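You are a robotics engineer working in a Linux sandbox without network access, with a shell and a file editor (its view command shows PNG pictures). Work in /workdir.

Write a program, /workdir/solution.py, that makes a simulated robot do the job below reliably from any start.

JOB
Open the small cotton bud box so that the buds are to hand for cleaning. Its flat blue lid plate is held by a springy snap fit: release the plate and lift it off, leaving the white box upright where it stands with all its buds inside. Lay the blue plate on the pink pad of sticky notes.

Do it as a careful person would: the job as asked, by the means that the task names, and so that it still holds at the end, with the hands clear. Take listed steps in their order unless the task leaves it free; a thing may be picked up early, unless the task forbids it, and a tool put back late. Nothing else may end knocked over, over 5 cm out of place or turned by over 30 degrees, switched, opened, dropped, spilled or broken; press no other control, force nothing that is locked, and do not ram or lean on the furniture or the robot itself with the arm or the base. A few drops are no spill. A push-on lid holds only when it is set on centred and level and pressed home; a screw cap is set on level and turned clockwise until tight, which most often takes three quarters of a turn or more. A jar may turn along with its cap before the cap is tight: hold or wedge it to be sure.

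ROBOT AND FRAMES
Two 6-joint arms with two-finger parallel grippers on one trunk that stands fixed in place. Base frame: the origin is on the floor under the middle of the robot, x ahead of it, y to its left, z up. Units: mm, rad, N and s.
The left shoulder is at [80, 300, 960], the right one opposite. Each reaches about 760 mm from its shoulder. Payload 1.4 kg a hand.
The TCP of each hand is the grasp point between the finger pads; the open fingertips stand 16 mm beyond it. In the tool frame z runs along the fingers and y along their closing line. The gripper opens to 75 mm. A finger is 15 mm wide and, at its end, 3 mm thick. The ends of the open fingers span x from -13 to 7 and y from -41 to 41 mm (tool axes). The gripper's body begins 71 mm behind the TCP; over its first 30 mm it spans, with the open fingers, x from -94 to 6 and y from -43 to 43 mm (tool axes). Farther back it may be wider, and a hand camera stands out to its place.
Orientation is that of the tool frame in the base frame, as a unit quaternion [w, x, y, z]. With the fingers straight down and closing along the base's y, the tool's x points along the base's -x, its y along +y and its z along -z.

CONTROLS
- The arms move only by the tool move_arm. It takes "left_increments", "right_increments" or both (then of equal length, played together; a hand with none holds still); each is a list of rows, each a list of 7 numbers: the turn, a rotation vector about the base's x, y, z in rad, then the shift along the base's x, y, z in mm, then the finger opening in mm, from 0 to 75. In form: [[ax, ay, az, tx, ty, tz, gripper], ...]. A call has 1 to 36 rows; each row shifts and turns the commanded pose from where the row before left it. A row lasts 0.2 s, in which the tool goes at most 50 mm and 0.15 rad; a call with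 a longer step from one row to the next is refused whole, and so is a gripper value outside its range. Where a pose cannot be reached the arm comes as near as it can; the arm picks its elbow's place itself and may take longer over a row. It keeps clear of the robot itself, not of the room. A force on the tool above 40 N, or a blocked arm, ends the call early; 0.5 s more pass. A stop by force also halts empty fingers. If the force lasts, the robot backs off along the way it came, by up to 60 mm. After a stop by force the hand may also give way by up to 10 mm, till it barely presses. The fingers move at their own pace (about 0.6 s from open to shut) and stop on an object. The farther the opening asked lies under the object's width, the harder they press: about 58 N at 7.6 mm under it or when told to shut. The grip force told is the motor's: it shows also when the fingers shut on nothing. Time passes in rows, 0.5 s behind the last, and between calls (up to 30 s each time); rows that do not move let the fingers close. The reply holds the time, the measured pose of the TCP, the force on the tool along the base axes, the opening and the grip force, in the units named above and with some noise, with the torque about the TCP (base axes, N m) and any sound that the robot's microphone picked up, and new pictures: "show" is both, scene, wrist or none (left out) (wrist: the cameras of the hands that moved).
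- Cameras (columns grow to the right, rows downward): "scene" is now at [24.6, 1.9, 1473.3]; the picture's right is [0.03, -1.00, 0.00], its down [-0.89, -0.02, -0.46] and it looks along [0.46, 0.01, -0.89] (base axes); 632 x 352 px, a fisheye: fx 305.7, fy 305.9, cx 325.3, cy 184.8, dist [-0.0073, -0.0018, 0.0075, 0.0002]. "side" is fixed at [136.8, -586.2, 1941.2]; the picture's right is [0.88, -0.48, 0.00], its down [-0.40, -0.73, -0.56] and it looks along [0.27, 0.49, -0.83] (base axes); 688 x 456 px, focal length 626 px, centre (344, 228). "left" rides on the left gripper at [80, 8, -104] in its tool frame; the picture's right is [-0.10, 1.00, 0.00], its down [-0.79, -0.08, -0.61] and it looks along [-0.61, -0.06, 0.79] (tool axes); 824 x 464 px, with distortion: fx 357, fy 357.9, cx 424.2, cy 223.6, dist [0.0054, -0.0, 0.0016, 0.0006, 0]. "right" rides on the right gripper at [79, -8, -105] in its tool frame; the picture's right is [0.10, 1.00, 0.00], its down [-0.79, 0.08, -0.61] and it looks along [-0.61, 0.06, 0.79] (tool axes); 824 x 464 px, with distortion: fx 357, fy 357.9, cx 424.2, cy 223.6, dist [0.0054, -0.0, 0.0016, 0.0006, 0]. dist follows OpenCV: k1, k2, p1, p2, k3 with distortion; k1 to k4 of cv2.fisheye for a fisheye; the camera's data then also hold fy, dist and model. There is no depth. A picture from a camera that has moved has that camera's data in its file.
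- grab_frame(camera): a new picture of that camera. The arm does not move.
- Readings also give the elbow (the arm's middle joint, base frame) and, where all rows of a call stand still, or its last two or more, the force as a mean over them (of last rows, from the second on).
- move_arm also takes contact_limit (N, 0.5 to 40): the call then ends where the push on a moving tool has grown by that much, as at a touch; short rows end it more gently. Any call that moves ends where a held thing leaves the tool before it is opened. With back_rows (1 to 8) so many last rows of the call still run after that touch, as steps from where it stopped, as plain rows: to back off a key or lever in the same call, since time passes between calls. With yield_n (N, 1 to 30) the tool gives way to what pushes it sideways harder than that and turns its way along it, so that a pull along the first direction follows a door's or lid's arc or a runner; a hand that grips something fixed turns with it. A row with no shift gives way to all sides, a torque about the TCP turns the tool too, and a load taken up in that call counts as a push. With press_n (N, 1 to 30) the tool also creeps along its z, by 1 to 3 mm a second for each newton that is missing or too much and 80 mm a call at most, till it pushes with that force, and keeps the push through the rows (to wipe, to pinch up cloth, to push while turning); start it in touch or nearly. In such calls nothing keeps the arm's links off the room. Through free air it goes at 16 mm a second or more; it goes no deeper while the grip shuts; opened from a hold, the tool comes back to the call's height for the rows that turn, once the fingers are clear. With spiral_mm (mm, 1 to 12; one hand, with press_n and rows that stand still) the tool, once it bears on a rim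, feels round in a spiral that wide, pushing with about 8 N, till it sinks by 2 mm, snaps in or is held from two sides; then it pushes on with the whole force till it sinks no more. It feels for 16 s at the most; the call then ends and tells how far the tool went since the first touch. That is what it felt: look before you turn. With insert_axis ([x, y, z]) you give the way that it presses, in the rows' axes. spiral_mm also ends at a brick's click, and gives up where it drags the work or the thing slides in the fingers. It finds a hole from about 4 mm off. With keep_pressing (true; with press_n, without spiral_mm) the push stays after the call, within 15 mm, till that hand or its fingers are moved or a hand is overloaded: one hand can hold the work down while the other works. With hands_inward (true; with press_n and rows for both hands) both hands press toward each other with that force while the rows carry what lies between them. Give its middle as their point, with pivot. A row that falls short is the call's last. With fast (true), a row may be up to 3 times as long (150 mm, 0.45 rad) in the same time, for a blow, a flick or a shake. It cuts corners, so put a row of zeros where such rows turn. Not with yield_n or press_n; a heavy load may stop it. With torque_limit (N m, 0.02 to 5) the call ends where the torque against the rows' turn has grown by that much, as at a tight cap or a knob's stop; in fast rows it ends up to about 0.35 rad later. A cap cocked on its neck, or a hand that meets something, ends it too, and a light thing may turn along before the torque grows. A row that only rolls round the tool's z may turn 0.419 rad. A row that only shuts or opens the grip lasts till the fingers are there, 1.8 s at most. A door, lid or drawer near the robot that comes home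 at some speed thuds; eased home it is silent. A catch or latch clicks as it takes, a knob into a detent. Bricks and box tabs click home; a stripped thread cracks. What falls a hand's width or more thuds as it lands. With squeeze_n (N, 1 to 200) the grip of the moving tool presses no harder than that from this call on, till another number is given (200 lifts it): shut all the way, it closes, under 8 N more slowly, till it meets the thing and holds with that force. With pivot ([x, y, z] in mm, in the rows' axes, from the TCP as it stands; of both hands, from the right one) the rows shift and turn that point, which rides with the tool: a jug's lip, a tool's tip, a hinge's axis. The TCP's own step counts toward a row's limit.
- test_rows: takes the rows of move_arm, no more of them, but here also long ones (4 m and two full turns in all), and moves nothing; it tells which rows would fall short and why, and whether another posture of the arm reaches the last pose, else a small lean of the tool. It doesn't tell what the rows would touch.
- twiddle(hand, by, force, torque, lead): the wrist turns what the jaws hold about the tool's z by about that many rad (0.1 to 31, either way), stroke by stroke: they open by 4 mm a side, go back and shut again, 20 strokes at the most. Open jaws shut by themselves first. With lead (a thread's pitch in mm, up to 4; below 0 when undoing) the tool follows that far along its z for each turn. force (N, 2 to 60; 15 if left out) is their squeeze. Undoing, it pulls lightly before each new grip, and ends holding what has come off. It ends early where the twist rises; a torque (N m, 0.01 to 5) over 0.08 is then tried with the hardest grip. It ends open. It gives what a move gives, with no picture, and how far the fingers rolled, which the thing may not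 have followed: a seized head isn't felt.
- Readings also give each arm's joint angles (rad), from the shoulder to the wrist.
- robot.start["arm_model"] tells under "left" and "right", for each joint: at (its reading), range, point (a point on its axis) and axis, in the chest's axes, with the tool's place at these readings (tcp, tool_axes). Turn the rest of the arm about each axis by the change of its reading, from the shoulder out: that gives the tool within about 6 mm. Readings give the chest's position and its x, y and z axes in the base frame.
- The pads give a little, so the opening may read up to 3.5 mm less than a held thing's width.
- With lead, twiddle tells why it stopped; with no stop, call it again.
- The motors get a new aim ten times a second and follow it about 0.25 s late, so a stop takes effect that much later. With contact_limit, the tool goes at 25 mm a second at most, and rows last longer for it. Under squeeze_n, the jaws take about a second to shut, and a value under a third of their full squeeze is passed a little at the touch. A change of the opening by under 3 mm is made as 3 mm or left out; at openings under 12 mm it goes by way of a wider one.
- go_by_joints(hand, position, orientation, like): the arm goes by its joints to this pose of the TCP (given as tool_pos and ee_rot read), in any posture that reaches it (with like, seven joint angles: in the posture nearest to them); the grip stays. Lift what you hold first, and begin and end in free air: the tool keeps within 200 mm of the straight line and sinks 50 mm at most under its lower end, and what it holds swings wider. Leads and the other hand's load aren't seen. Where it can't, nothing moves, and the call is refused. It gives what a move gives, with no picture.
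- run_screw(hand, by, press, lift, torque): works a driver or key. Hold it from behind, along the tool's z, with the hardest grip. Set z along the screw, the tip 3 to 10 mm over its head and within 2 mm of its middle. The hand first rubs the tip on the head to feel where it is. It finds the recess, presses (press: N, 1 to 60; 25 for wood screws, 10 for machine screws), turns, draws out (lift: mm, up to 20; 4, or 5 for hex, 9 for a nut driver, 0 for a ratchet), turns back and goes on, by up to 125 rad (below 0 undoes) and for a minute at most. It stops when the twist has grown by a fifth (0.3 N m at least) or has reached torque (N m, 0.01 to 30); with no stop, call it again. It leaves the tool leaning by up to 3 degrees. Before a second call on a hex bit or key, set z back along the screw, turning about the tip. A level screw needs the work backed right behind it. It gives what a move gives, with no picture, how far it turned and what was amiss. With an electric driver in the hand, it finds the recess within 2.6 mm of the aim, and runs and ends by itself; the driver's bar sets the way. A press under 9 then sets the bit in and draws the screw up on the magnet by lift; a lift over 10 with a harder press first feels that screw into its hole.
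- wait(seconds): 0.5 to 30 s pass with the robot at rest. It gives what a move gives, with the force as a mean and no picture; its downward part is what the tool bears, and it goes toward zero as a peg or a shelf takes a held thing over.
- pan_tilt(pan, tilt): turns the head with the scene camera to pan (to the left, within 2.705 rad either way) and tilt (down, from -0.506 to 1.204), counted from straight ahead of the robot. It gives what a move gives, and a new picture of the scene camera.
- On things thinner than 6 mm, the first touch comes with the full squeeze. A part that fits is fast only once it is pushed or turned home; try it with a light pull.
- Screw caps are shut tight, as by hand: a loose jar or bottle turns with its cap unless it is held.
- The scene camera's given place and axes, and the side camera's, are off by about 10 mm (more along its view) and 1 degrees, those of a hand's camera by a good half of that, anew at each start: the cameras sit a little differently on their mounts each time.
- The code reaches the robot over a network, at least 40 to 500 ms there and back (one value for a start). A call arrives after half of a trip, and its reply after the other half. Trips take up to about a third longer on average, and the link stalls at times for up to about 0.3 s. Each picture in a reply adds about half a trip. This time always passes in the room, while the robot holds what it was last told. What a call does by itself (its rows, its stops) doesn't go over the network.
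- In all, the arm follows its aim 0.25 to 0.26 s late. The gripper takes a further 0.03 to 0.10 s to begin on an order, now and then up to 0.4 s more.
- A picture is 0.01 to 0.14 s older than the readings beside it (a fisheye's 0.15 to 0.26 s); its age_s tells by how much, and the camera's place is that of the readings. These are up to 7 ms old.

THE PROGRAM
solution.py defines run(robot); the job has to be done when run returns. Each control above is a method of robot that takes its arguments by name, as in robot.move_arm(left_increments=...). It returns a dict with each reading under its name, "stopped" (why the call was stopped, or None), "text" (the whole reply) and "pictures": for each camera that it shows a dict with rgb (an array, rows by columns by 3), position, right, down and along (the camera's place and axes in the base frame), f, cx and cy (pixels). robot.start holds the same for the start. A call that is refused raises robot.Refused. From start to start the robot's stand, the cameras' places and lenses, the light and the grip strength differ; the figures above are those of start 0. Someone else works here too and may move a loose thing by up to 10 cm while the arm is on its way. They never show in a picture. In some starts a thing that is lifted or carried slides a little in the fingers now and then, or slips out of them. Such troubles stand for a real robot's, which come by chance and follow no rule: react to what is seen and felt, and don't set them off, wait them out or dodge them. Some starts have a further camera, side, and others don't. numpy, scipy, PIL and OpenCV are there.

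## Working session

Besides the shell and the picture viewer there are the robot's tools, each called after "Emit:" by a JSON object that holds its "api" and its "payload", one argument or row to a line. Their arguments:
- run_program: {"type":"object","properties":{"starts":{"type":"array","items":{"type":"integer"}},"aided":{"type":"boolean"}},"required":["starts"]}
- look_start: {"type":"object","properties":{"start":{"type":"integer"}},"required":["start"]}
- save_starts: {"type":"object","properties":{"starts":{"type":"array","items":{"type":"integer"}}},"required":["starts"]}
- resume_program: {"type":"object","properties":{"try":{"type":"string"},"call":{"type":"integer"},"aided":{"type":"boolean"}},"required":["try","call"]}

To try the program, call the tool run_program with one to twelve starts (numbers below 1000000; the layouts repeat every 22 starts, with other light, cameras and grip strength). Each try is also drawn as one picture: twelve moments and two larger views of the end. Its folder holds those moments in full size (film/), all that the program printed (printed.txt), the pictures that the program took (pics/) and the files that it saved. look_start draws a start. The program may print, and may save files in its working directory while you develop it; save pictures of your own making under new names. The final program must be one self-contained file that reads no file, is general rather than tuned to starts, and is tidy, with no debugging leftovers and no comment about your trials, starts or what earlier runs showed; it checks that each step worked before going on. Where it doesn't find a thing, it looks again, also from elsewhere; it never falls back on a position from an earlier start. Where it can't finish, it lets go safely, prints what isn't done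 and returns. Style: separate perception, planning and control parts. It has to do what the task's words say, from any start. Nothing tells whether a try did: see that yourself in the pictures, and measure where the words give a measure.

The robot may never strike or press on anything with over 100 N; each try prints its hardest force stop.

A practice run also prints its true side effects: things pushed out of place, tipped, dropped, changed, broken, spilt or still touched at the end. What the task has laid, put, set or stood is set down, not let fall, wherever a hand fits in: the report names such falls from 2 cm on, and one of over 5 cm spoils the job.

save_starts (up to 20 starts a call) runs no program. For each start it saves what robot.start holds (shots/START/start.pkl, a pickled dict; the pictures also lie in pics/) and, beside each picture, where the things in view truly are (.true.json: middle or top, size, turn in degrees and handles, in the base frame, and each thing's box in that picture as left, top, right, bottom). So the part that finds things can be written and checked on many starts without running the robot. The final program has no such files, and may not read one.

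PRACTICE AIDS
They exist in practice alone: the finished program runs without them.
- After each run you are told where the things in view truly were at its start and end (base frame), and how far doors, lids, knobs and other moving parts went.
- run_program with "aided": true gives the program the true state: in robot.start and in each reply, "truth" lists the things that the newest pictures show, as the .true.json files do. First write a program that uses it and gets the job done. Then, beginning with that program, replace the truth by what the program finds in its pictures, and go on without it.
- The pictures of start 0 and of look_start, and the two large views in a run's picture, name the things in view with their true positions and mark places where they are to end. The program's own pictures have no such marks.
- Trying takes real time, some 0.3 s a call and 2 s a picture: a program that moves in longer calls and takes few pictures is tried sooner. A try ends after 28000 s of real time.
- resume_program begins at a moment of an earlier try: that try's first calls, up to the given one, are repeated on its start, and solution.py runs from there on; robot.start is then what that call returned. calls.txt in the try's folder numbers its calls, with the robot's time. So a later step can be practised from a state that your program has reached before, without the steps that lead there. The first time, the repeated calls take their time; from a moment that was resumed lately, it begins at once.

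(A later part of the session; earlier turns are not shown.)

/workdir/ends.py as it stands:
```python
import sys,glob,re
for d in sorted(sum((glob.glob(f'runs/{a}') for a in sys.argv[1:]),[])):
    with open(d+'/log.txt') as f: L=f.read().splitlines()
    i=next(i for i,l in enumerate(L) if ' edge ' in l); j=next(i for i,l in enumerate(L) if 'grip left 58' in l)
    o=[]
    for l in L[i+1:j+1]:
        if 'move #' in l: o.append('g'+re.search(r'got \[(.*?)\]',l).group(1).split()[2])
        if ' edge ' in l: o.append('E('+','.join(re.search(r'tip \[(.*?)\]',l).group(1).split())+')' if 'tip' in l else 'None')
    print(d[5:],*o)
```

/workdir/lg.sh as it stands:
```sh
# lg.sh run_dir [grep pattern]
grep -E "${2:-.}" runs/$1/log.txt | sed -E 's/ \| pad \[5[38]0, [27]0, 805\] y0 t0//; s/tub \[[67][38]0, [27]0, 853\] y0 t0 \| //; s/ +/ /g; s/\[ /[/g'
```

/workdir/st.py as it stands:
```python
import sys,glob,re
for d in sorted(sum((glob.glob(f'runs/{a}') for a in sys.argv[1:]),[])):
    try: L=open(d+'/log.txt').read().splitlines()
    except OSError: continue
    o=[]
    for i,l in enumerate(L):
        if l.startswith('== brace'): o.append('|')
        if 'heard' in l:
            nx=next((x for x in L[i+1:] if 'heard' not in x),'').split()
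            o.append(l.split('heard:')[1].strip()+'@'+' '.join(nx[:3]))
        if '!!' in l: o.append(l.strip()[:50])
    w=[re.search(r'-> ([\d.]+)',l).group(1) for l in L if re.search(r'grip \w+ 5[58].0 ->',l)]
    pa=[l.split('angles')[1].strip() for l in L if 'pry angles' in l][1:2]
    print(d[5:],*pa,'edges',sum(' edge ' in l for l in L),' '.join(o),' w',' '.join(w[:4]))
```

Emit:
{"api": "run_program", "payload": {
  "starts": [46,47,48,49,50,51,52,53,54,55,56,57]
}}

```text
start 46: the program ran to its end; ended at 477 s after 293 calls; force stops 0; side effects: toner box was pushed out of place; picture: runs/053_start46/film.png
truly, at the start (base frame, mm): cotton bud box middle [680.0, 20.0, 921.0], turned 0.0 degrees; black USB plug middle [543.0, 193.0, 804.0], turned -59.0 degrees; black USB lead middle [568.0, 361.0, 802.0]; inspection lamp switch middle [530.0, 540.0, 822.0], turned to 0.0 degrees (shut 0.0, open 14.0); second white USB plug middle [644.0, 439.0, 804.0], turned -23.0 degrees; white USB lead middle [524.0, 555.0, 809.0]; sticky notes middle [530.0, 20.0, 805.0], turned 0.0 degrees; inspection lamp middle [600.0, 573.0, 955.0], turned 20.0 degrees; second black USB plug middle [786.0, 284.0, 804.0], turned -42.0 degrees; toner tub lid middle [680.0, 20.0, 907.0], turned 0.0 degrees; cotton bud box lid middle [680.0, 20.0, 932.0], turned 0.0 degrees; beige toner tub middle [680.0, 20.0, 853.0], turned 0.0 degrees; dark grey laptop middle [564.0, 230.0, 521.0], turned -90.0 degrees; black laptop lid middle [568.0, 192.0, 510.0], turned to -0.0 degrees (shut 0.0, open 135.0); black laptop middle [568.0, 192.0, 497.0], turned -91.0 degrees; white USB plug middle [556.0, 713.0, 804.0], turned 66.0 degrees
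truly, at the end (base frame, mm): cotton bud box middle [611.0, 28.0, 811.0], turned 0.0 degrees; black USB plug middle [543.0, 193.0, 804.0], turned -59.0 degrees; black USB lead middle [568.0, 361.0, 802.0]; toner tub lid middle [732.0, 12.0, 907.0], turned -2.0 degrees; second black USB plug middle [786.0, 284.0, 804.0], turned -42.0 degrees; sticky notes middle [524.0, 23.0, 805.0], turned 1.0 degrees; second white USB plug middle [644.0, 439.0, 804.0], turned -23.0 degrees; beige toner tub middle [732.0, 12.0, 853.0], turned -2.0 degrees; cotton bud box lid middle [514.0, -13.0, 812.0], turned -61.0 degrees; pen pot middle [860.0, 200.0, 849.0], turned 0.0 degrees; inspection lamp middle [600.0, 573.0, 955.0], turned 20.0 degrees; white USB lead middle [524.0, 555.0, 809.0]
truly, parts that move: inspection lamp switch turns from 0 (shut) to 14 (open) degrees: 0 at the start, 0 to 0 on the way, 0 at the end; black laptop lid turns from 0 (shut) to 135 (open) degrees: -0 at the start, -0 to -0 on the way, -0 at the end; dark grey laptop lid turns from 0 (shut) to 135 (open) degrees: 92 at the start, 92 to 92 on the way, 92 at the end
Setback: the plate does not lie on the pad.
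Setback: the plate does not lie on the pad.
Setback: the plate does not lie on the pad.
Setback: the plate does not lie on the pad.
Setback: the plate does not lie on the pad.
Setback: the plate is not where it was.
Not done: the plate is off, but not on the pad.

start 47: the program ran to its end; ended at 130 s after 84 calls; force stops 0; side effects: none; picture: runs/053_start47/film.png
truly, at the start (base frame, mm): cotton bud box middle [680.0, 70.0, 921.0], turned 0.0 degrees; black USB plug middle [543.0, 243.0, 804.0], turned -59.0 degrees; black USB lead middle [568.0, 411.0, 802.0]; sticky notes middle [530.0, 70.0, 805.0], turned 0.0 degrees; second white USB plug middle [644.0, 489.0, 804.0], turned -23.0 degrees; white USB lead middle [524.0, 605.0, 809.0]; toner tub lid middle [680.0, 70.0, 907.0], turned 0.0 degrees; cotton bud box lid middle [680.0, 70.0, 932.0], turned 0.0 degrees; beige toner tub middle [680.0, 70.0, 853.0], turned 0.0 degrees; inspection lamp middle [600.0, 623.0, 955.0], turned 20.0 degrees; second black USB plug middle [786.0, 334.0, 804.0], turned -42.0 degrees; dark grey laptop middle [564.0, 280.0, 521.0], turned -90.0 degrees; black laptop lid middle [568.0, 242.0, 510.0], turned to -0.0 degrees (shut 0.0, open 135.0); black laptop middle [568.0, 242.0, 497.0], turned -91.0 degrees
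truly, at the end (base frame, mm): cotton bud box middle [684.0, 75.0, 921.0], turned 5.0 degrees; toner tub lid middle [680.0, 70.0, 907.0], turned 0.0 degrees; black USB plug middle [543.0, 243.0, 804.0], turned -59.0 degrees; cotton bud box lid middle [538.0, 71.0, 812.0], turned 0.0 degrees; beige toner tub middle [680.0, 70.0, 853.0], turned 0.0 degrees; sticky notes middle [530.0, 70.0, 805.0], turned 0.0 degrees; black USB lead middle [568.0, 411.0, 802.0]; second black USB plug middle [786.0, 334.0, 804.0], turned -42.0 degrees; pen pot middle [860.0, 250.0, 849.0], turned 0.0 degrees; second white USB plug middle [644.0, 489.0, 804.0], turned -23.0 degrees; inspection lamp middle [600.0, 623.0, 955.0], turned 20.0 degrees
truly, parts that move: black laptop lid turns from 0 (shut) to 135 (open) degrees: -0 at the start, -0 to -0 on the way, -0 at the end
Done: the box is open and its plate lies on the pad.

start 48: the program ran to its end; ended at 119 s after 87 calls; force stops 0; side effects: none; picture: runs/053_start48/film.png
truly, at the start (base frame, mm): cotton bud box middle [730.0, 20.0, 921.0], turned 0.0 degrees; black USB plug middle [593.0, 193.0, 804.0], turned -59.0 degrees; black USB lead middle [618.0, 361.0, 802.0]; inspection lamp switch middle [580.0, 540.0, 822.0], turned to 0.0 degrees (shut 0.0, open 14.0); white USB lead middle [574.0, 555.0, 809.0]; second white USB plug middle [694.0, 439.0, 804.0], turned -23.0 degrees; sticky notes middle [580.0, 20.0, 805.0], turned 0.0 degrees; inspection lamp middle [650.0, 573.0, 955.0], turned 20.0 degrees; dark grey laptop middle [614.0, 230.0, 521.0], turned -90.0 degrees; toner tub lid middle [730.0, 20.0, 907.0], turned 0.0 degrees; beige toner tub middle [730.0, 20.0, 853.0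], turned 0.0 degrees; cotton bud box lid middle [730.0, 20.0, 932.0], turned 0.0 degrees; second black USB plug middle [836.0, 284.0, 804.0], turned -42.0 degrees; black laptop lid middle [618.0, 192.0, 510.0], turned to -0.0 degrees (shut 0.0, open 135.0)
truly, at the end (base frame, mm): cotton bud box middle [730.0, 19.0, 921.0], turned 1.0 degrees; black USB plug middle [593.0, 193.0, 804.0], turned -59.0 degrees; black USB lead middle [618.0, 361.0, 802.0]; toner tub lid middle [729.0, 20.0, 907.0], turned 0.0 degrees; cotton bud box lid middle [585.0, 16.0, 812.0], turned 1.0 degrees; sticky notes middle [580.0, 20.0, 805.0], turned 0.0 degrees; beige toner tub middle [729.0, 20.0, 853.0], turned 0.0 degrees; second white USB plug middle [694.0, 439.0, 804.0], turned -23.0 degrees; second black USB plug middle [836.0, 284.0, 804.0], turned -42.0 degrees; inspection lamp middle [650.0, 573.0, 955.0], turned 20.0 degrees; pen pot middle [910.0, 200.0, 849.0], turned 0.0 degrees; white USB lead middle [574.0, 555.0, 809.0]
truly, parts that move: inspection lamp switch turns from 0 (shut) to 14 (open) degrees: 0 at the start, 0 to 0 on the way, 0 at the end; black laptop lid turns from 0 (shut) to 135 (open) degrees: -0 at the start, -0 to -0 on the way, -0 at the end
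Done: the box is open and its plate lies on the pad.

start 49: the program ran to its end; ended at 142 s after 93 calls; force stops 0; side effects: none; picture: runs/053_start49/film.png
truly, at the start (base frame, mm): cotton bud box middle [680.0, 20.0, 921.0], turned 0.0 degrees; black USB plug middle [543.0, 193.0, 804.0], turned -59.0 degrees; black USB lead middle [568.0, 361.0, 802.0]; inspection lamp switch middle [530.0, 540.0, 822.0], turned to 0.0 degrees (shut 0.0, open 14.0); second white USB plug middle [644.0, 439.0, 804.0], turned -23.0 degrees; white USB lead middle [524.0, 555.0, 809.0]; sticky notes middle [530.0, 20.0, 805.0], turned 0.0 degrees; inspection lamp middle [600.0, 573.0, 955.0], turned 20.0 degrees; second black USB plug middle [786.0, 284.0, 804.0], turned -42.0 degrees; toner tub lid middle [680.0, 20.0, 907.0], turned 0.0 degrees; beige toner tub middle [680.0, 20.0, 853.0], turned 0.0 degrees; cotton bud box lid middle [680.0, 20.0, 932.0], turned 0.0 degrees; dark grey laptop middle [564.0, 230.0, 521.0], turned -90.0 degrees; black laptop lid middle [568.0, 192.0, 510.0], turned to -0.0 degrees (shut 0.0, open 135.0); black laptop middle [568.0, 192.0, 497.0], turned -91.0 degrees; white USB plug middle [556.0, 713.0, 804.0], turned 66.0 degrees
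truly, at the end (base frame, mm): cotton bud box middle [682.0, 24.0, 921.0], turned -1.0 degrees; black USB plug middle [543.0, 193.0, 804.0], turned -59.0 degrees; toner tub lid middle [680.0, 20.0, 907.0], turned 0.0 degrees; black USB lead middle [568.0, 361.0, 802.0]; cotton bud box lid middle [533.0, 18.0, 812.0], turned -1.0 degrees; beige toner tub middle [680.0, 20.0, 853.0], turned 0.0 degrees; sticky notes middle [530.0, 20.0, 805.0], turned 0.0 degrees; second white USB plug middle [644.0, 439.0, 804.0], turned -23.0 degrees; second black USB plug middle [786.0, 284.0, 804.0], turned -42.0 degrees; inspection lamp middle [600.0, 573.0, 955.0], turned 20.0 degrees; pen pot middle [860.0, 200.0, 849.0], turned 0.0 degrees; white USB lead middle [524.0, 555.0, 809.0]
truly, parts that move: inspection lamp switch turns from 0 (shut) to 14 (open) degrees: 0 at the start, 0 to 0 on the way, 0 at the end; black laptop lid turns from 0 (shut) to 135 (open) degrees: -0 at the start, -0 to -0 on the way, -0 at the end
Done: the box is open and its plate lies on the pad.

start 50: the program ran to its end; ended at 123 s after 87 calls; force stops 0; side effects: none; picture: runs/053_start50/film.png
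truly, at the start (base frame, mm): cotton bud box middle [680.0, 70.0, 921.0], turned 0.0 degrees; black USB plug middle [543.0, 243.0, 804.0], turned -59.0 degrees; black USB lead middle [568.0, 411.0, 802.0]; sticky notes middle [530.0, 70.0, 805.0], turned 0.0 degrees; second white USB plug middle [644.0, 489.0, 804.0], turned -23.0 degrees; inspection lamp switch middle [530.0, 590.0, 822.0], turned to 0.0 degrees (shut 0.0, open 14.0); white USB lead middle [524.0, 605.0, 809.0]; toner tub lid middle [680.0, 70.0, 907.0], turned 0.0 degrees; beige toner tub middle [680.0, 70.0, 853.0], turned 0.0 degrees; cotton bud box lid middle [680.0, 70.0, 932.0], turned 0.0 degrees; inspection lamp middle [600.0, 623.0, 955.0], turned 20.0 degrees; second black USB plug middle [786.0, 334.0, 804.0], turned -42.0 degrees; dark grey laptop middle [564.0, 280.0, 521.0], turned -90.0 degrees; black laptop lid middle [568.0, 242.0, 510.0], turned to -0.0 degrees (shut 0.0, open 135.0); black laptop middle [568.0, 242.0, 497.0], turned -91.0 degrees
truly, at the end (base frame, mm): cotton bud box middle [684.0, 70.0, 921.0], turned 2.0 degrees; toner tub lid middle [680.0, 69.0, 907.0], turned 0.0 degrees; black USB plug middle [543.0, 243.0, 804.0], turned -59.0 degrees; cotton bud box lid middle [530.0, 69.0, 812.0], turned 1.0 degrees; beige toner tub middle [680.0, 69.0, 853.0], turned 0.0 degrees; sticky notes middle [533.0, 71.0, 805.0], turned -2.0 degrees; black USB lead middle [568.0, 411.0, 802.0]; second black USB plug middle [786.0, 334.0, 804.0], turned -42.0 degrees; pen pot middle [860.0, 250.0, 849.0], turned 0.0 degrees; second white USB plug middle [644.0, 489.0, 804.0], turned -23.0 degrees; inspection lamp middle [600.0, 623.0, 955.0], turned 20.0 degrees
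truly, parts that move: inspection lamp switch turns from 0 (shut) to 14 (open) degrees: 0 at the start, 0 to 0 on the way, 0 at the end; black laptop lid turns from 0 (shut) to 135 (open) degrees: -0 at the start, -0 to -0 on the way, -0 at the end; dark grey laptop lid turns from 0 (shut) to 135 (open) degrees: 92 at the start, 92 to 92 on the way, 92 at the end
Done: the box is open and its plate lies on the pad.

start 51: the program ran to its end; ended at 141 s after 93 calls; force stops 0; side effects: none; picture: runs/053_start51/film.png
truly, at the start (base frame, mm): cotton bud box middle [730.0, 20.0, 921.0], turned 0.0 degrees; black USB plug middle [593.0, 193.0, 804.0], turned -59.0 degrees; black USB lead middle [618.0, 361.0, 802.0]; inspection lamp switch middle [580.0, 540.0, 822.0], turned to 0.0 degrees (shut 0.0, open 14.0); white USB lead middle [574.0, 555.0, 809.0]; second white USB plug middle [694.0, 439.0, 804.0], turned -23.0 degrees; sticky notes middle [580.0, 20.0, 805.0], turned 0.0 degrees; inspection lamp middle [650.0, 573.0, 955.0], turned 20.0 degrees; dark grey laptop lid middle [715.0, 229.0, 627.0], turned to 92.0 degrees (shut 0.0, open 135.0); dark grey laptop middle [614.0, 230.0, 521.0], turned -90.0 degrees; toner tub lid middle [730.0, 20.0, 907.0], turned 0.0 degrees; beige toner tub middle [730.0, 20.0, 853.0], turned 0.0 degrees; cotton bud box lid middle [730.0, 20.0, 932.0], turned 0.0 degrees; second black USB plug middle [836.0, 284.0, 804.0], turned -42.0 degrees; black laptop lid middle [618.0, 192.0, 510.0], turned to -0.0 degrees (shut 0.0, open 135.0)
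truly, at the end (base frame, mm): cotton bud box middle [731.0, 23.0, 921.0], turned 0.0 degrees; black USB plug middle [593.0, 193.0, 804.0], turned -59.0 degrees; black USB lead middle [618.0, 361.0, 802.0]; toner tub lid middle [729.0, 20.0, 907.0], turned 0.0 degrees; cotton bud box lid middle [586.0, 18.0, 812.0], turned -1.0 degrees; sticky notes middle [580.0, 20.0, 805.0], turned 0.0 degrees; beige toner tub middle [729.0, 20.0, 853.0], turned 0.0 degrees; second white USB plug middle [694.0, 439.0, 804.0], turned -23.0 degrees; inspection lamp middle [650.0, 573.0, 955.0], turned 20.0 degrees; second black USB plug middle [836.0, 284.0, 804.0], turned -42.0 degrees; inspection lamp switch middle [580.0, 540.0, 822.0], turned to 0.0 degrees (shut 0.0, open 14.0); white USB lead middle [574.0, 555.0, 809.0]; pen pot middle [910.0, 200.0, 849.0], turned 0.0 degrees
truly, parts that move: inspection lamp switch turns from 0 (shut) to 14 (open) degrees: 0 at the start, 0 to 0 on the way, 0 at the end; dark grey laptop lid turns from 0 (shut) to 135 (open) degrees: 92 at the start, 92 to 92 on the way, 92 at the end; black laptop lid turns from 0 (shut) to 135 (open) degrees: -0 at the start, -0 to -0 on the way, -0 at the end
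Done: the box is open and its plate lies on the pad.

start 52: the program ran to its end; ended at 134 s after 90 calls; force stops 0; side effects: none; picture: runs/053_start52/film.png
truly, at the start (base frame, mm): cotton bud box middle [680.0, 20.0, 921.0], turned 0.0 degrees; black USB plug middle [543.0, 193.0, 804.0], turned -59.0 degrees; black USB lead middle [568.0, 361.0, 802.0]; inspection lamp switch middle [530.0, 540.0, 822.0], turned to 0.0 degrees (shut 0.0, open 14.0); second white USB plug middle [644.0, 439.0, 804.0], turned -23.0 degrees; white USB lead middle [524.0, 555.0, 809.0]; sticky notes middle [530.0, 20.0, 805.0], turned 0.0 degrees; inspection lamp middle [600.0, 573.0, 955.0], turned 20.0 degrees; second black USB plug middle [786.0, 284.0, 804.0], turned -42.0 degrees; toner tub lid middle [680.0, 20.0, 907.0], turned 0.0 degrees; beige toner tub middle [680.0, 20.0, 853.0], turned 0.0 degrees; cotton bud box lid middle [680.0, 20.0, 932.0], turned 0.0 degrees; dark grey laptop middle [564.0, 230.0, 521.0], turned -90.0 degrees; black laptop lid middle [568.0, 192.0, 510.0], turned to -0.0 degrees (shut 0.0, open 135.0); black laptop middle [568.0, 192.0, 497.0], turned -91.0 degrees
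truly, at the end (base frame, mm): cotton bud box middle [685.0, 20.0, 921.0], turned 2.0 degrees; black USB plug middle [543.0, 193.0, 804.0], turned -59.0 degrees; toner tub lid middle [680.0, 20.0, 907.0], turned 0.0 degrees; black USB lead middle [568.0, 361.0, 802.0]; cotton bud box lid middle [535.0, 22.0, 812.0], turned 0.0 degrees; beige toner tub middle [680.0, 20.0, 853.0], turned 0.0 degrees; sticky notes middle [530.0, 20.0, 805.0], turned 0.0 degrees; second white USB plug middle [644.0, 439.0, 804.0], turned -23.0 degrees; second black USB plug middle [786.0, 284.0, 804.0], turned -42.0 degrees; inspection lamp middle [600.0, 573.0, 955.0], turned 20.0 degrees; pen pot middle [860.0, 200.0, 849.0], turned 0.0 degrees; white USB lead middle [524.0, 555.0, 809.0]
truly, parts that move: inspection lamp switch turns from 0 (shut) to 14 (open) degrees: 0 at the start, 0 to 0 on the way, 0 at the end; black laptop lid turns from 0 (shut) to 135 (open) degrees: -0 at the start, -0 to -0 on the way, -0 at the end
Done: the box is open and its plate lies on the pad.

start 53: the program ran to its end; ended at 119 s after 84 calls; force stops 0; side effects: none; picture: runs/053_start53/film.png
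truly, at the start (base frame, mm): cotton bud box middle [680.0, 70.0, 921.0], turned 0.0 degrees; black USB plug middle [543.0, 243.0, 804.0], turned -59.0 degrees; black USB lead middle [568.0, 411.0, 802.0]; sticky notes middle [530.0, 70.0, 805.0], turned 0.0 degrees; second white USB plug middle [644.0, 489.0, 804.0], turned -23.0 degrees; white USB lead middle [524.0, 605.0, 809.0]; toner tub lid middle [680.0, 70.0, 907.0], turned 0.0 degrees; inspection lamp middle [600.0, 623.0, 955.0], turned 20.0 degrees; cotton bud box lid middle [680.0, 70.0, 932.0], turned 0.0 degrees; beige toner tub middle [680.0, 70.0, 853.0], turned 0.0 degrees; second black USB plug middle [786.0, 334.0, 804.0], turned -42.0 degrees; dark grey laptop middle [564.0, 280.0, 521.0], turned -90.0 degrees; black laptop lid middle [568.0, 242.0, 510.0], turned to -0.0 degrees (shut 0.0, open 135.0); black laptop middle [568.0, 242.0, 497.0], turned -91.0 degrees
truly, at the end (base frame, mm): cotton bud box middle [685.0, 71.0, 921.0], turned 6.0 degrees; toner tub lid middle [680.0, 70.0, 907.0], turned 0.0 degrees; black USB plug middle [543.0, 243.0, 804.0], turned -59.0 degrees; cotton bud box lid middle [537.0, 70.0, 812.0], turned 0.0 degrees; beige toner tub middle [680.0, 70.0, 853.0], turned 0.0 degrees; sticky notes middle [530.0, 70.0, 805.0], turned 0.0 degrees; black USB lead middle [568.0, 411.0, 802.0]; second black USB plug middle [786.0, 334.0, 804.0], turned -42.0 degrees; pen pot middle [860.0, 250.0, 849.0], turned 0.0 degrees; second white USB plug middle [644.0, 489.0, 804.0], turned -23.0 degrees; inspection lamp middle [600.0, 623.0, 955.0], turned 20.0 degrees
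truly, parts that move: black laptop lid turns from 0 (shut) to 135 (open) degrees: -0 at the start, -0 to -0 on the way, -0 at the end
Done: the box is open and its plate lies on the pad.

start 54: the program ran to its end; ended at 153 s after 86 calls; force stops 0; side effects: none; picture: runs/053_start54/film.png
truly, at the start (base frame, mm): cotton bud box middle [730.0, 20.0, 921.0], turned 0.0 degrees; black USB plug middle [593.0, 193.0, 804.0], turned -59.0 degrees; black USB lead middle [618.0, 361.0, 802.0]; inspection lamp switch middle [580.0, 540.0, 822.0], turned to 0.0 degrees (shut 0.0, open 14.0); white USB lead middle [574.0, 555.0, 809.0]; second white USB plug middle [694.0, 439.0, 804.0], turned -23.0 degrees; sticky notes middle [580.0, 20.0, 805.0], turned 0.0 degrees; inspection lamp middle [650.0, 573.0, 955.0], turned 20.0 degrees; dark grey laptop lid middle [715.0, 229.0, 627.0], turned to 92.0 degrees (shut 0.0, open 135.0); dark grey laptop middle [614.0, 230.0, 521.0], turned -90.0 degrees; toner tub lid middle [730.0, 20.0, 907.0], turned 0.0 degrees; cotton bud box lid middle [730.0, 20.0, 932.0], turned 0.0 degrees; beige toner tub middle [730.0, 20.0, 853.0], turned 0.0 degrees; second black USB plug middle [836.0, 284.0, 804.0], turned -42.0 degrees; black laptop lid middle [618.0, 192.0, 510.0], turned to -0.0 degrees (shut 0.0, open 135.0)
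truly, at the end (base frame, mm): cotton bud box middle [729.0, 21.0, 921.0], turned -1.0 degrees; black USB plug middle [593.0, 193.0, 804.0], turned -59.0 degrees; black USB lead middle [618.0, 361.0, 802.0]; toner tub lid middle [729.0, 20.0, 907.0], turned 0.0 degrees; cotton bud box lid middle [579.0, 19.0, 812.0], turned -1.0 degrees; sticky notes middle [581.0, 20.0, 805.0], turned -1.0 degrees; beige toner tub middle [729.0, 20.0, 853.0], turned 0.0 degrees; second white USB plug middle [694.0, 439.0, 804.0], turned -23.0 degrees; inspection lamp middle [650.0, 573.0, 955.0], turned 20.0 degrees; second black USB plug middle [836.0, 284.0, 804.0], turned -42.0 degrees; white USB lead middle [574.0, 555.0, 809.0]; pen pot middle [910.0, 200.0, 849.0], turned 0.0 degrees
truly, parts that move: inspection lamp switch turns from 0 (shut) to 14 (open) degrees: 0 at the start, 0 to 0 on the way, 0 at the end; dark grey laptop lid turns from 0 (shut) to 135 (open) degrees: 92 at the start, 92 to 92 on the way, 92 at the end; black laptop lid turns from 0 (shut) to 135 (open) degrees: -0 at the start, -0 to -0 on the way, -0 at the end
Done: the box is open and its plate lies on the pad.

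start 55: the program ran to its end; ended at 114 s after 84 calls; force stops 0; side effects: none; picture: runs/053_start55/film.png
truly, at the start (base frame, mm): cotton bud box middle [680.0, 20.0, 921.0], turned 0.0 degrees; black USB plug middle [543.0, 193.0, 804.0], turned -59.0 degrees; black USB lead middle [568.0, 361.0, 802.0]; inspection lamp switch middle [530.0, 540.0, 822.0], turned to 0.0 degrees (shut 0.0, open 14.0); white USB lead middle [524.0, 555.0, 809.0]; sticky notes middle [530.0, 20.0, 805.0], turned 0.0 degrees; inspection lamp middle [600.0, 573.0, 955.0], turned 20.0 degrees; second black USB plug middle [786.0, 284.0, 804.0], turned -42.0 degrees; toner tub lid middle [680.0, 20.0, 907.0], turned 0.0 degrees; cotton bud box lid middle [680.0, 20.0, 932.0], turned 0.0 degrees; beige toner tub middle [680.0, 20.0, 853.0], turned 0.0 degrees; dark grey laptop middle [564.0, 230.0, 521.0], turned -90.0 degrees; black laptop lid middle [568.0, 192.0, 510.0], turned to -0.0 degrees (shut 0.0, open 135.0); black laptop middle [568.0, 192.0, 497.0], turned -91.0 degrees
truly, at the end (base frame, mm): cotton bud box middle [683.0, 21.0, 921.0], turned 4.0 degrees; black USB plug middle [543.0, 193.0, 804.0], turned -59.0 degrees; toner tub lid middle [680.0, 20.0, 907.0], turned 0.0 degrees; black USB lead middle [568.0, 361.0, 802.0]; cotton bud box lid middle [533.0, 23.0, 812.0], turned 1.0 degrees; beige toner tub middle [680.0, 20.0, 853.0], turned 0.0 degrees; sticky notes middle [530.0, 20.0, 805.0], turned 0.0 degrees; second black USB plug middle [786.0, 284.0, 804.0], turned -42.0 degrees; inspection lamp middle [600.0, 573.0, 955.0], turned 20.0 degrees; pen pot middle [860.0, 200.0, 849.0], turned 0.0 degrees; white USB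 lead middle [524.0, 555.0, 809.0]
truly, parts that move: inspection lamp switch turns from 0 (shut) to 14 (open) degrees: 0 at the start, 0 to 0 on the way, 0 at the end; black laptop lid turns from 0 (shut) to 135 (open) degrees: -0 at the start, -0 to -0 on the way, -0 at the end
Done: the box is open and its plate lies on the pad.

start 56: the program ran to its end; ended at 144 s after 91 calls; force stops 0; side effects: cotton bud box tipped; cotton bud1 tipped; cotton bud2 tipped; cotton bud3 tipped; cotton bud4 tipped; cotton bud5 tipped; picture: runs/053_start56/film.png
truly, at the start (base frame, mm): cotton bud box middle [730.0, 20.0, 921.0], turned 0.0 degrees; black USB plug middle [593.0, 193.0, 804.0], turned -59.0 degrees; black USB lead middle [618.0, 361.0, 802.0]; inspection lamp switch middle [580.0, 540.0, 822.0], turned to 0.0 degrees (shut 0.0, open 14.0); white USB lead middle [574.0, 555.0, 809.0]; second white USB plug middle [694.0, 439.0, 804.0], turned -23.0 degrees; sticky notes middle [580.0, 20.0, 805.0], turned 0.0 degrees; inspection lamp middle [650.0, 573.0, 955.0], turned 20.0 degrees; dark grey laptop lid middle [715.0, 229.0, 627.0], turned to 92.0 degrees (shut 0.0, open 135.0); dark grey laptop middle [614.0, 230.0, 521.0], turned -90.0 degrees; toner tub lid middle [730.0, 20.0, 907.0], turned 0.0 degrees; cotton bud box lid middle [730.0, 20.0, 932.0], turned 0.0 degrees; beige toner tub middle [730.0, 20.0, 853.0], turned 0.0 degrees; second black USB plug middle [836.0, 284.0, 804.0], turned -42.0 degrees; black laptop lid middle [618.0, 192.0, 510.0], turned to -0.0 degrees (shut 0.0, open 135.0)
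truly, at the end (base frame, mm): cotton bud box middle [575.0, 231.0, 1035.0], turned -7.0 degrees; cotton bud box lid middle [600.0, 223.0, 1067.0], turned -9.0 degrees; black USB plug middle [593.0, 193.0, 804.0], turned -59.0 degrees; black USB lead middle [618.0, 361.0, 802.0]; toner tub lid middle [730.0, 20.0, 907.0], turned 0.0 degrees; sticky notes middle [580.0, 20.0, 805.0], turned 0.0 degrees; beige toner tub middle [730.0, 20.0, 853.0], turned 0.0 degrees; second white USB plug middle [694.0, 439.0, 804.0], turned -23.0 degrees; inspection lamp middle [650.0, 573.0, 955.0], turned 20.0 degrees; second black USB plug middle [836.0, 284.0, 804.0], turned -42.0 degrees; pen pot middle [910.0, 200.0, 849.0], turned 0.0 degrees; white USB lead middle [574.0, 555.0, 809.0]
truly, parts that move: inspection lamp switch turns from 0 (shut) to 14 (open) degrees: 0 at the start, 0 to 0 on the way, 0 at the end; dark grey laptop lid turns from 0 (shut) to 135 (open) degrees: 92 at the start, 92 to 92 on the way, 92 at the end; black laptop lid turns from 0 (shut) to 135 (open) degrees: -0 at the start, -0 to -0 on the way, -0 at the end
Setback: the pad lies out of reach.
Setback: the pad lies out of reach.
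Setback: the pad lies out of reach.
Setback: the pad lies out of reach.
Setback: the pad lies out of reach.
Setback: the pad lies out of reach.
Not done: the plate is off, but not on the pad.
The hands are not clear: the pad lies out of reach.

start 57: the program ran to its end; ended at 147 s after 90 calls; force stops 0; side effects: none; picture: runs/053_start57/film.png
truly, at the start (base frame, mm): cotton bud box middle [680.0, 20.0, 921.0], turned 0.0 degrees; black USB plug middle [543.0, 193.0, 804.0], turned -59.0 degrees; black USB lead middle [568.0, 361.0, 802.0]; inspection lamp switch middle [530.0, 540.0, 822.0], turned to 0.0 degrees (shut 0.0, open 14.0); second white USB plug middle [644.0, 439.0, 804.0], turned -23.0 degrees; white USB lead middle [524.0, 555.0, 809.0]; sticky notes middle [530.0, 20.0, 805.0], turned 0.0 degrees; inspection lamp middle [600.0, 573.0, 955.0], turned 20.0 degrees; second black USB plug middle [786.0, 284.0, 804.0], turned -42.0 degrees; toner tub lid middle [680.0, 20.0, 907.0], turned 0.0 degrees; beige toner tub middle [680.0, 20.0, 853.0], turned 0.0 degrees; cotton bud box lid middle [680.0, 20.0, 932.0], turned 0.0 degrees; dark grey laptop middle [564.0, 230.0, 521.0], turned -90.0 degrees; black laptop lid middle [568.0, 192.0, 510.0], turned to -0.0 degrees (shut 0.0, open 135.0); black laptop middle [568.0, 192.0, 497.0], turned -91.0 degrees
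truly, at the end (base frame, mm): cotton bud box middle [684.0, 22.0, 921.0], turned 4.0 degrees; black USB plug middle [543.0, 193.0, 804.0], turned -59.0 degrees; toner tub lid middle [680.0, 20.0, 907.0], turned 0.0 degrees; black USB lead middle [568.0, 361.0, 802.0]; cotton bud box lid middle [537.0, 22.0, 812.0], turned 1.0 degrees; beige toner tub middle [680.0, 20.0, 853.0], turned 0.0 degrees; sticky notes middle [530.0, 20.0, 805.0], turned 0.0 degrees; second white USB plug middle [644.0, 439.0, 804.0], turned -23.0 degrees; second black USB plug middle [786.0, 284.0, 804.0], turned -42.0 degrees; inspection lamp middle [600.0, 573.0, 955.0], turned 20.0 degrees; pen pot middle [860.0, 200.0, 849.0], turned 0.0 degrees; white USB lead middle [524.0, 555.0, 809.0]
truly, parts that move: inspection lamp switch turns from 0 (shut) to 14 (open) degrees: 0 at the start, 0 to 0 on the way, 0 at the end; black laptop lid turns from 0 (shut) to 135 (open) degrees: -0 at the start, -0 to -0 on the way, -0 at the end
Done: the box is open and its plate lies on the pad.
```

```bash
cd /workdir && python st.py '053*'; python ends.py '053*'; for s in 46 56; do echo ---- $s; sh lg.sh 053_start$s | sed -E 's/ lag .*//' | awk '/edge/{p=1} p' | sed -n 1,62p | cut -c1-170; done
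```

```text
053_start46 [ 2. 54. 78.] edges 7 | pop@grip right 17 !! check: the plate does not lie on the pad !! check: the plate does not lie on the pad !! check: the plate does not lie on the pad !! check: the plate does not lie on the pad !! check: the plate does not lie on the pad !! take_from_desk: the plate is not where it was  w 65.7 65.3 68.0 67.3
053_start47 [ 2. 54. 78.] edges 7 pop@grip left 55.0 |  w 65.7 65.4 67.6 66.9
053_start48 [ 2. 50. 76.] edges 7 | pop@grip right 17  w 65.5 65.0 67.5 67.0
053_start49 [ 2. 54. 78.] edges 9 | pop@grip right 17  w 65.6 65.1 67.7 67.2
053_start50 [ 2. 54. 78.] edges 7 | pop@grip right 17  w 65.5 65.0 67.9 67.2
053_start51 [ 2. 42. 70.] edges 9 | pop@grip right 13  w 66.3 65.5 65.0 67.6
053_start52 [ 2. 54. 78.] edges 8 | pop@grip right 17  w 65.6 65.1 67.5 67.1
053_start53 [ 2. 54. 78.] edges 6 | pop@grip right 17  w 65.5 65.2 68.0 67.5
053_start54 [ 2. 50. 76.] edges 7 | pop@grip right 13  w 65.6 65.1 67.5 67.0
053_start55 [ 2. 54. 78.] edges 6 | pop@grip right 17  w 65.6 65.3 68.0 67.3
053_start56 [ 2. 46. 74.] edges 7 | pop@grip right 13 !! find_pad: the pad lies out of reach !! find_pad: the pad lies out of reach !! find_pad: the pad lies out of reach !! find_pad: the pad lies out of reach !! find_pad: the pad lies out of reach !! find_pad: the pad lies out of reach  w 65.6 65.2 67.6 67.2
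053_start57 [ 2. 54. 78.] edges 8 pop@grip left 55.0 snap@bear left tip | pop@grip right 17  w 65.8 65.1 68.2 67.9
053_start46 g-13.3 g-22.1 E(-52.,1.4,-22.1) g-11.5 g-18.5 E(-49.8,-0.3,-19.) E(-42.6,-1.3,-23.2)
053_start47 g-11.6 g-22.5 E(-54.6,-3.3,-23.) g-11.6 g-21.4 E(-50.4,0.3,-21.4) E(-41.8,0.,-22.7)
053_start48 g-14.3 g-22.6 E(-50.3,0.3,-22.3) E(-42.,-1.2,-23.2)
053_start49 g-11.3 g-21.7 E(-52.9,-1.7,-22.3) g-7.1 g-21.7 E(-50.6,-0.8,-21.5) E(-42.5,-0.2,-23.4)
053_start50 g-10.4 g-20.6 E(-50.5,0.8,-20.7) E(-42.5,0.4,-23.7)
053_start51 g-11.2 g-22.7 E(-52.9,0.4,-23.2) E(-42.,0.1,-23.7)
053_start52 g-9.8 g-19.5 E(-50.2,2.2,-19.7) g-12.7 g-20.3 E(-50.6,0.2,-20.5) E(-41.8,-0.9,-23.5)
053_start53 g-10.3 g-21.6 E(-51.,-0.,-22.) E(-42.9,-1.4,-23.1)
053_start54 g-17.2 g-22.7 E(-50.4,0.1,-22.9) E(-42.8,1.3,-23.3)
053_start55 g-9.1 g-22.2 E(-52.9,-0.4,-23.) E(-41.9,-2.2,-23.1)
053_start56 g-9.5 g-22.2 E(-52.9,0.6,-22.3) E(-41.7,0.8,-23.2)
053_start57 g-9.7 g-18.1 E(-49.5,0.7,-18.3) E(-42.6,-0.3,-22.9)
---- 46
 edge #26 t37 moved [-9.5 1.9 3.8] roll -0.1 tip [-63.2 -1.2 -0.7] [9. -0.3 -0. ]
 move #27 t38 want [-74. 0. -10.] [9. 0. 0.] got [-72.9 3.5 -13.3] [9.1 0.8 0.3]
 move #28 t41 want [-51. 0. -21.] [9. 0. 0.] got [-51.9 0.3 -22.1] [9. 0.2 0.2]
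 edge #29 t41 moved [0.1 -1. 0.1] roll -0.3 tip [-52. 1.4 -22.1] [8.9 0.2 0.4]
 move #30 t43 want [-73.1 -0.3 -8.9] [9. -0. -0.] got [-73.3 1.9 -11.5] [9.6 0.7 0.7]
 move #31 t45 want [-50.1 -0.3 -19.9] [9. -0. -0.] got [-49.7 0. -18.5] [8.5 0.2 -0.3]
 edge #32 t45 moved [0.2 0.3 0.5] roll -0.3 tip [-49.8 -0.3 -19. ] [8.5 0.2 -0.3]
 slide [7.3 0.1 -5.5] -> [630.3 14.1 932.1]
 edge #34 t47 moved [-0.1 -0.1 0.1] roll -0.4 tip [-42.6 -1.3 -23.2] [8.3 0.2 -0.3]
 grip left 58.0 -> 65.7 g13.0 #35 t50 tip [631.1 14.6 932.2] 
 grip left 55.0 -> 65.3 g52.5 #36 t52 tip [631. 14.2 932.2] 
== grip_walls #36 t52 
 bear right tip [683.7 -8.1 924.9] cmd [-3.2 4.7 -0.7] [0.1 0.1 0.7] 
 bear left tip [629.5 9. 929.5] cmd [-20.8 2.8 -64.5] [7.6 9.1 -2.8] 
 bear right tip [682.5 -7.8 923.3] cmd [-6.2 10.8 1.2] [0.1 0.1 1.6] 
== brace #42 t62 
 grip right 5 -> 5.9 g0.0 #43 t63 tip [682.4 -7.5 926.3] 
 grip right 9 -> 9.9 g0.1 #44 t65 tip [682.5 -7.6 926.3] 
 grip right 13 -> 12.5 g0.1 #45 t66 tip [682.7 -8. 926.9] 
 heard: pop
 grip right 17 -> 16.5 g0.0 #46 t67 tip [682.7 -7.6 928.9] 
 grip right 23 -> 23.4 g0.0 #47 t68 tip [681.2 -5.7 933.2] 
 bear right tip [681.3 -5.9 933.5] cmd [-3.8 6.8 0.3] [0.1 -0.1 0.9] 
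 bear left tip [630.9 12.6 933.3] cmd [-0.3 -1.3 -3.9] [0.2 0.5 -0.4] 
 bear right tip [682.1 -6.8 933.4] cmd [-0.4 1.1 0.6] [0. 0. 0.2] 
== ease #50 t73 
== pry #50 t73 
 grip left 75.0 -> 74.9 g0.0 #51 t74 tip [631. 12.9 933.1] 
 move #52 t77 want [-61.9 -2.6 -18.2] [8.2 -0.2 0.6] got [-59.4 -0.8 -21.9] [8.5 0.1 1.1]
== release #52 t77 
 move #53 t79 want [-66. -1.2 26. ] [16. 0. -0.] got [-66.7 0.4 22. ] [16.2 0.2 0.7]
 edge #54 t79 moved [3.8 2. 6.2] roll -11.2 tip [-70.4 -3.3 15.5] [15.9 3.3 12. ]
 move #55 t81 want [-61. 0. 22.] [16. 0. 0.] got [-60.6 -0.1 19. ] [16. 0.4 0.5]
 move #56 t84 want [-41. 0. 2.] [16. 0. 0.] got [-40.2 0.5 2.8] [15.9 -0.1 -0.1]
 edge #57 t84 moved [0.3 0.5 0.6] roll -11.2 tip [-40.5 0. 2.2] [15.9 -0.1 -0.2]
 slide [11.5 -2.1 -12. ] -> [647.2 14.3 951.9]
 grip left 58.0 -> 68.0 g9.9 #59 t89 tip [647.4 14.7 952. ] 
 move #60 t91 want [-29.4 -3.8 5.4] [15.9 -0. -0.3] got [-29.4 -1.9 -0.8] [16.6 0.4 0.2]
 edge #61 t91 moved [-0.3 -1.3 -0.6] roll -9.7 tip [-29.1 0.4 -9.7] [15.9 -0.3 -1.4]
 underside True 0.14
 grip left 58.0 -> 67.3 g41.0 #62 t92 tip [647.4 15. 962.3] 
 move #63 t95 want [-29.1 -2.7 20.6] [12.2 2. 9.9] got [-28.4 0.4 16.8] [12.6 2.6 10.2]
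== withdraw #66 t103 
 move #67 t106 want [-159. 0.8 19.7] [12.2 2. 9.9] got [-158.9 2. 18.7] [12.3 2.6 10.3]
== take_from_box #67 t106 
 move #68 t108 want [-210.5 32.6 -83.6] [48.6 9.8 14.8] got [-211.5 33.8 -84.7] [48.8 10.5 15.4]
 locate pink pad #69 t108 [531.4 10.1 821.2] [-1.2 2.6 -0.3] moved [-13.4 -20. 15.8] tip [-70.6 19.1 60.2]
 -> [534.2 11.4 823.9] skew left [5.4 0.6 0.2]
 move #70 t110 want [-80.9 -0.4 79.1] [47.4 1.3 1.8] got [-78.8 -0.5 82. ] [47.1 0.9 1.3]
 locate pink pad #71 t110 [532.1 9.3 826. ] [0.5 -0.3 0. ] moved [-2.1 -2.1 2.1] tip [-75.3 3.3 81. ]
 -> [531.7 8.6 825.7] skew left [4.9 0.9 0.2]
== find_pad #71 t110 
 move #72 t112 want [-16.9 -0.1 66.6] [42.3 -0.4 -0.7] got [-15.1 -0.3 67.3] [41.8 -0.5 -0.9]
 padfront True 0.30 0.30 0.31 0.31 0.31 0.32 0.32 0.32 0.31 0.32
 move #74 t115 want [-17.1 -0.3 41.6] [42.3 -0.4 -0.7] got [-16.3 -3. 45. ] [42. -0.6 -0.8]
 grip left 58.0 -> 67.7 g8.5 #75 t116 tip [514.9 6.1 869.8] 
 move #76 t118 want [-24.9 -0.4 28.4] [42.3 -0.4 -0.7] got [-19.8 -3.1 34.5] [41.1 -0.9 -1.7]
 move #77 t120 want [-29.7 -0.6 14. ] [42.3 -0.4 -0.7] got [-23.7 -4.4 23.5] [40.5 -1.3 -2.1]
 move #78 t123 want [-31.4 -0.7 -1.2] [42.3 -0.4 -0.7] got [-24.1 -6.6 14.5] [39.9 -1.6 -2.8]
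 grip left 75.0 -> 74.9 g0.1 #79 t124 tip [509.3 2.8 842.9] 
 move #80 t127 want [-40.6 -6.1 43.2] [39.5 -1.5 -2.9] got [-39.1 -7.9 44.2] [36. -2.2 -4.8]
== lay #80 t127 
---- 56
 edge #26 t39 moved [-2.6 1.3 2. ] roll 1.2 tip [-69.6 -1.7 3.7] [8.7 -0.2 -1.3]
 move #27 t41 want [-74. -0. -10.] [9. 0. 0.] got [-74.4 0.2 -9.5] [8.8 -0. -0.1]
 move #28 t44 want [-51. -0. -21.] [9. 0. 0.] got [-53.3 -0.1 -22.2] [9.1 0.1 0.1]
 edge #29 t44 moved [-0.5 -0.7 0.1] roll 1.1 tip [-52.9 0.6 -22.3] [9.1 0.1 0.2]
 slide [10.4 -0.2 -2.2] -> [694.4 23.4 913.6]
 edge #31 t46 moved [0.5 0.4 0.1] roll 0.9 tip [-41.7 0.8 -23.2] [9. 0.2 0.3]
 grip left 58.0 -> 65.6 g14.8 #32 t49 tip [695. 23.2 913.5] 
 grip left 55.0 -> 65.2 g48.5 #33 t51 tip [695.1 23.2 913.4] 
== grip_walls #33 t51 
 bear right tip [730.2 -13.1 927.1] cmd [-4. 5. -2.3] [0.1 0.4 0.8] 
 bear left tip [693. 18.6 911.3] cmd [-26.1 -1.3 -72.2] [6.7 10.1 -3.1] 
 bear right tip [728.4 -12.3 921. ] cmd [-7.1 12. 4.2] [0.3 -0.3 1.9] 
== brace #39 t62 
 grip right 5 -> 6.0 g0.1 #40 t63 tip [729. -11.8 928.2] 
 grip right 9 -> 10.0 g0.0 #41 t64 tip [729.5 -12.2 926.9] 
 heard: pop
 grip right 13 -> 12.8 g0.0 #42 t66 tip [729.2 -11.8 928.3] 
 grip right 20 -> 20.0 g0.1 #43 t67 tip [727.6 -8.4 932.7] 
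 bear right tip [727.8 -8.6 933.7] cmd [-4.5 7. -0.4] [-0. 0.1 1.2] 
 bear left tip [694. 22.3 914. ] cmd [-1.7 -1.6 -2.7] [0.3 0.5 -0.4] 
 bear right tip [730. -11. 936.5] cmd [-1.8 1.6 -2.4] [-0.1 0.1 0.2] 
== ease #46 t72 
== pry #46 t72 
 grip left 75.0 -> 75.2 g0.2 #47 t73 tip [694. 22.3 914.3] 
 move #48 t76 want [-62. -0.3 -18.5] [8.7 -0.1 0.6] got [-62.1 2.2 -20.1] [9. -0.3 0.8]
== release #48 t76 
 move #49 t78 want [-66. 0.6 26. ] [16. -0. -0.] got [-67.5 2.8 21. ] [16.5 0.1 0.2]
 edge #50 t78 moved [1.5 3.6 7. ] roll -12.1 tip [-69. -4.6 13.2] [16. 3.9 13.7]
 move #51 t80 want [-61. -0. 22.] [16. -0. -0.] got [-62.1 -0.2 18.5] [16.2 0.1 0.3]
 move #52 t83 want [-41. -0. 2.] [16. -0. -0.] got [-43. -0.1 2.2] [16.1 0.2 0.3]
 edge #53 t83 moved [-0.4 2.3 -0.8] roll -11.9 tip [-42.6 -2.3 3.1] [16.1 0.2 0.1]
 move #54 t85 want [-59. 0.1 21.8] [16. 0. -0.] got [-58.6 -0.1 21.7] [15.7 -0.1 -0.2]
 move #55 t88 want [-39. 0.1 1.8] [16. 0. -0.] got [-39.3 0.3 2.3] [16. 0.1 0. ]
 edge #56 t88 moved [-0.1 0.1 -0. ] roll -11.8 tip [-39.2 0.2 2.3] [16. 0.1 -0.1]
 slide [10.1 -2.8 -12. ] -> [706.6 26.1 932.4]
 grip left 58.0 -> 67.6 g13.6 #58 t93 tip [707.1 26.5 932.2] 
 move #59 t95 want [-30.1 -2.8 5.2] [16.3 -0.1 -0.1] got [-32.1 -0.5 -4.4] [17.3 0.2 0.5]
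 edge #60 t95 moved [-1. 0.4 -0.4] roll -11.0 tip [-29.1 0. -10.1] [16.3 -0.1 -0.4]
 underside True 0.17
 grip left 58.0 -> 67.2 g43.3 #61 t97 tip [705.3 27.2 938.8] 
 move #62 t100 want [-26.6 -5.1 23.8] [11.7 2.4 11.2] got [-28.3 -1.8 16.7] [13. 2.6 11.7]
== withdraw #65 t108 
 move #66 t111 want [-156.5 -8. 20.8] [11.7 2.4 11.2] got [-156.2 -6. 17.1] [12.1 2.7 11.7]
== take_from_box #66 t111 
 move #67 t113 want [-247.2 14.3 -62.3] [47.5 13.8 16.3] got [-249.6 16.2 -64.6] [48. 14.8 17.4]
 locate pink pad #68 t113 None
 move #69 t115 want [-277.8 6.9 -28.6] [49.4 14.7 17. ] got [-279.1 7.2 -29.5] [49.4 14.6 17. ]
 locate pink pad #70 t115 [578. 15.7 793.4] [1.1 25.9 0.4] moved [11.8 -21.3 -15. ] tip [-166.9 24.1 61.9]
 -> [622.1 14.8 860.6] skew left [-0.4 -25.4 0.4]
 move #71 t118 want [-210.4 24.9 69.2] [0.1 -1. -2. ] got [-209.1 26. 65.7] [0.7 -0.6 -1.6]
 move #72 t120 want [-237.6 25.4 79.3] [0.1 -1. -2. ] got [-236.6 24.8 78.6] [0.5 -1.3 -2.2]
 move #73 t123 want [-122.7 217. 244.2] [-10.7 -10.2 3.4] got [-122.6 217.8 244.1] [-10.5 -9.9 3.6]
== withdraw #73 t123 
 spot pink pad [566.1 37. 808.4] [0. 0. 0.1]
 !! find_pad: the pad lies out of reach
== withdraw #76 t126 
== withdraw #76 t126 
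 spot pink pad [566.1 37. 808.4] [0. 0. 0.1]
 !! find_pad: the pad lies out of reach
== withdraw #79 t130 
== withdraw #79 t130 
 spot pink pad [566.1 37. 808.4] [0. 0. 0.1]
```

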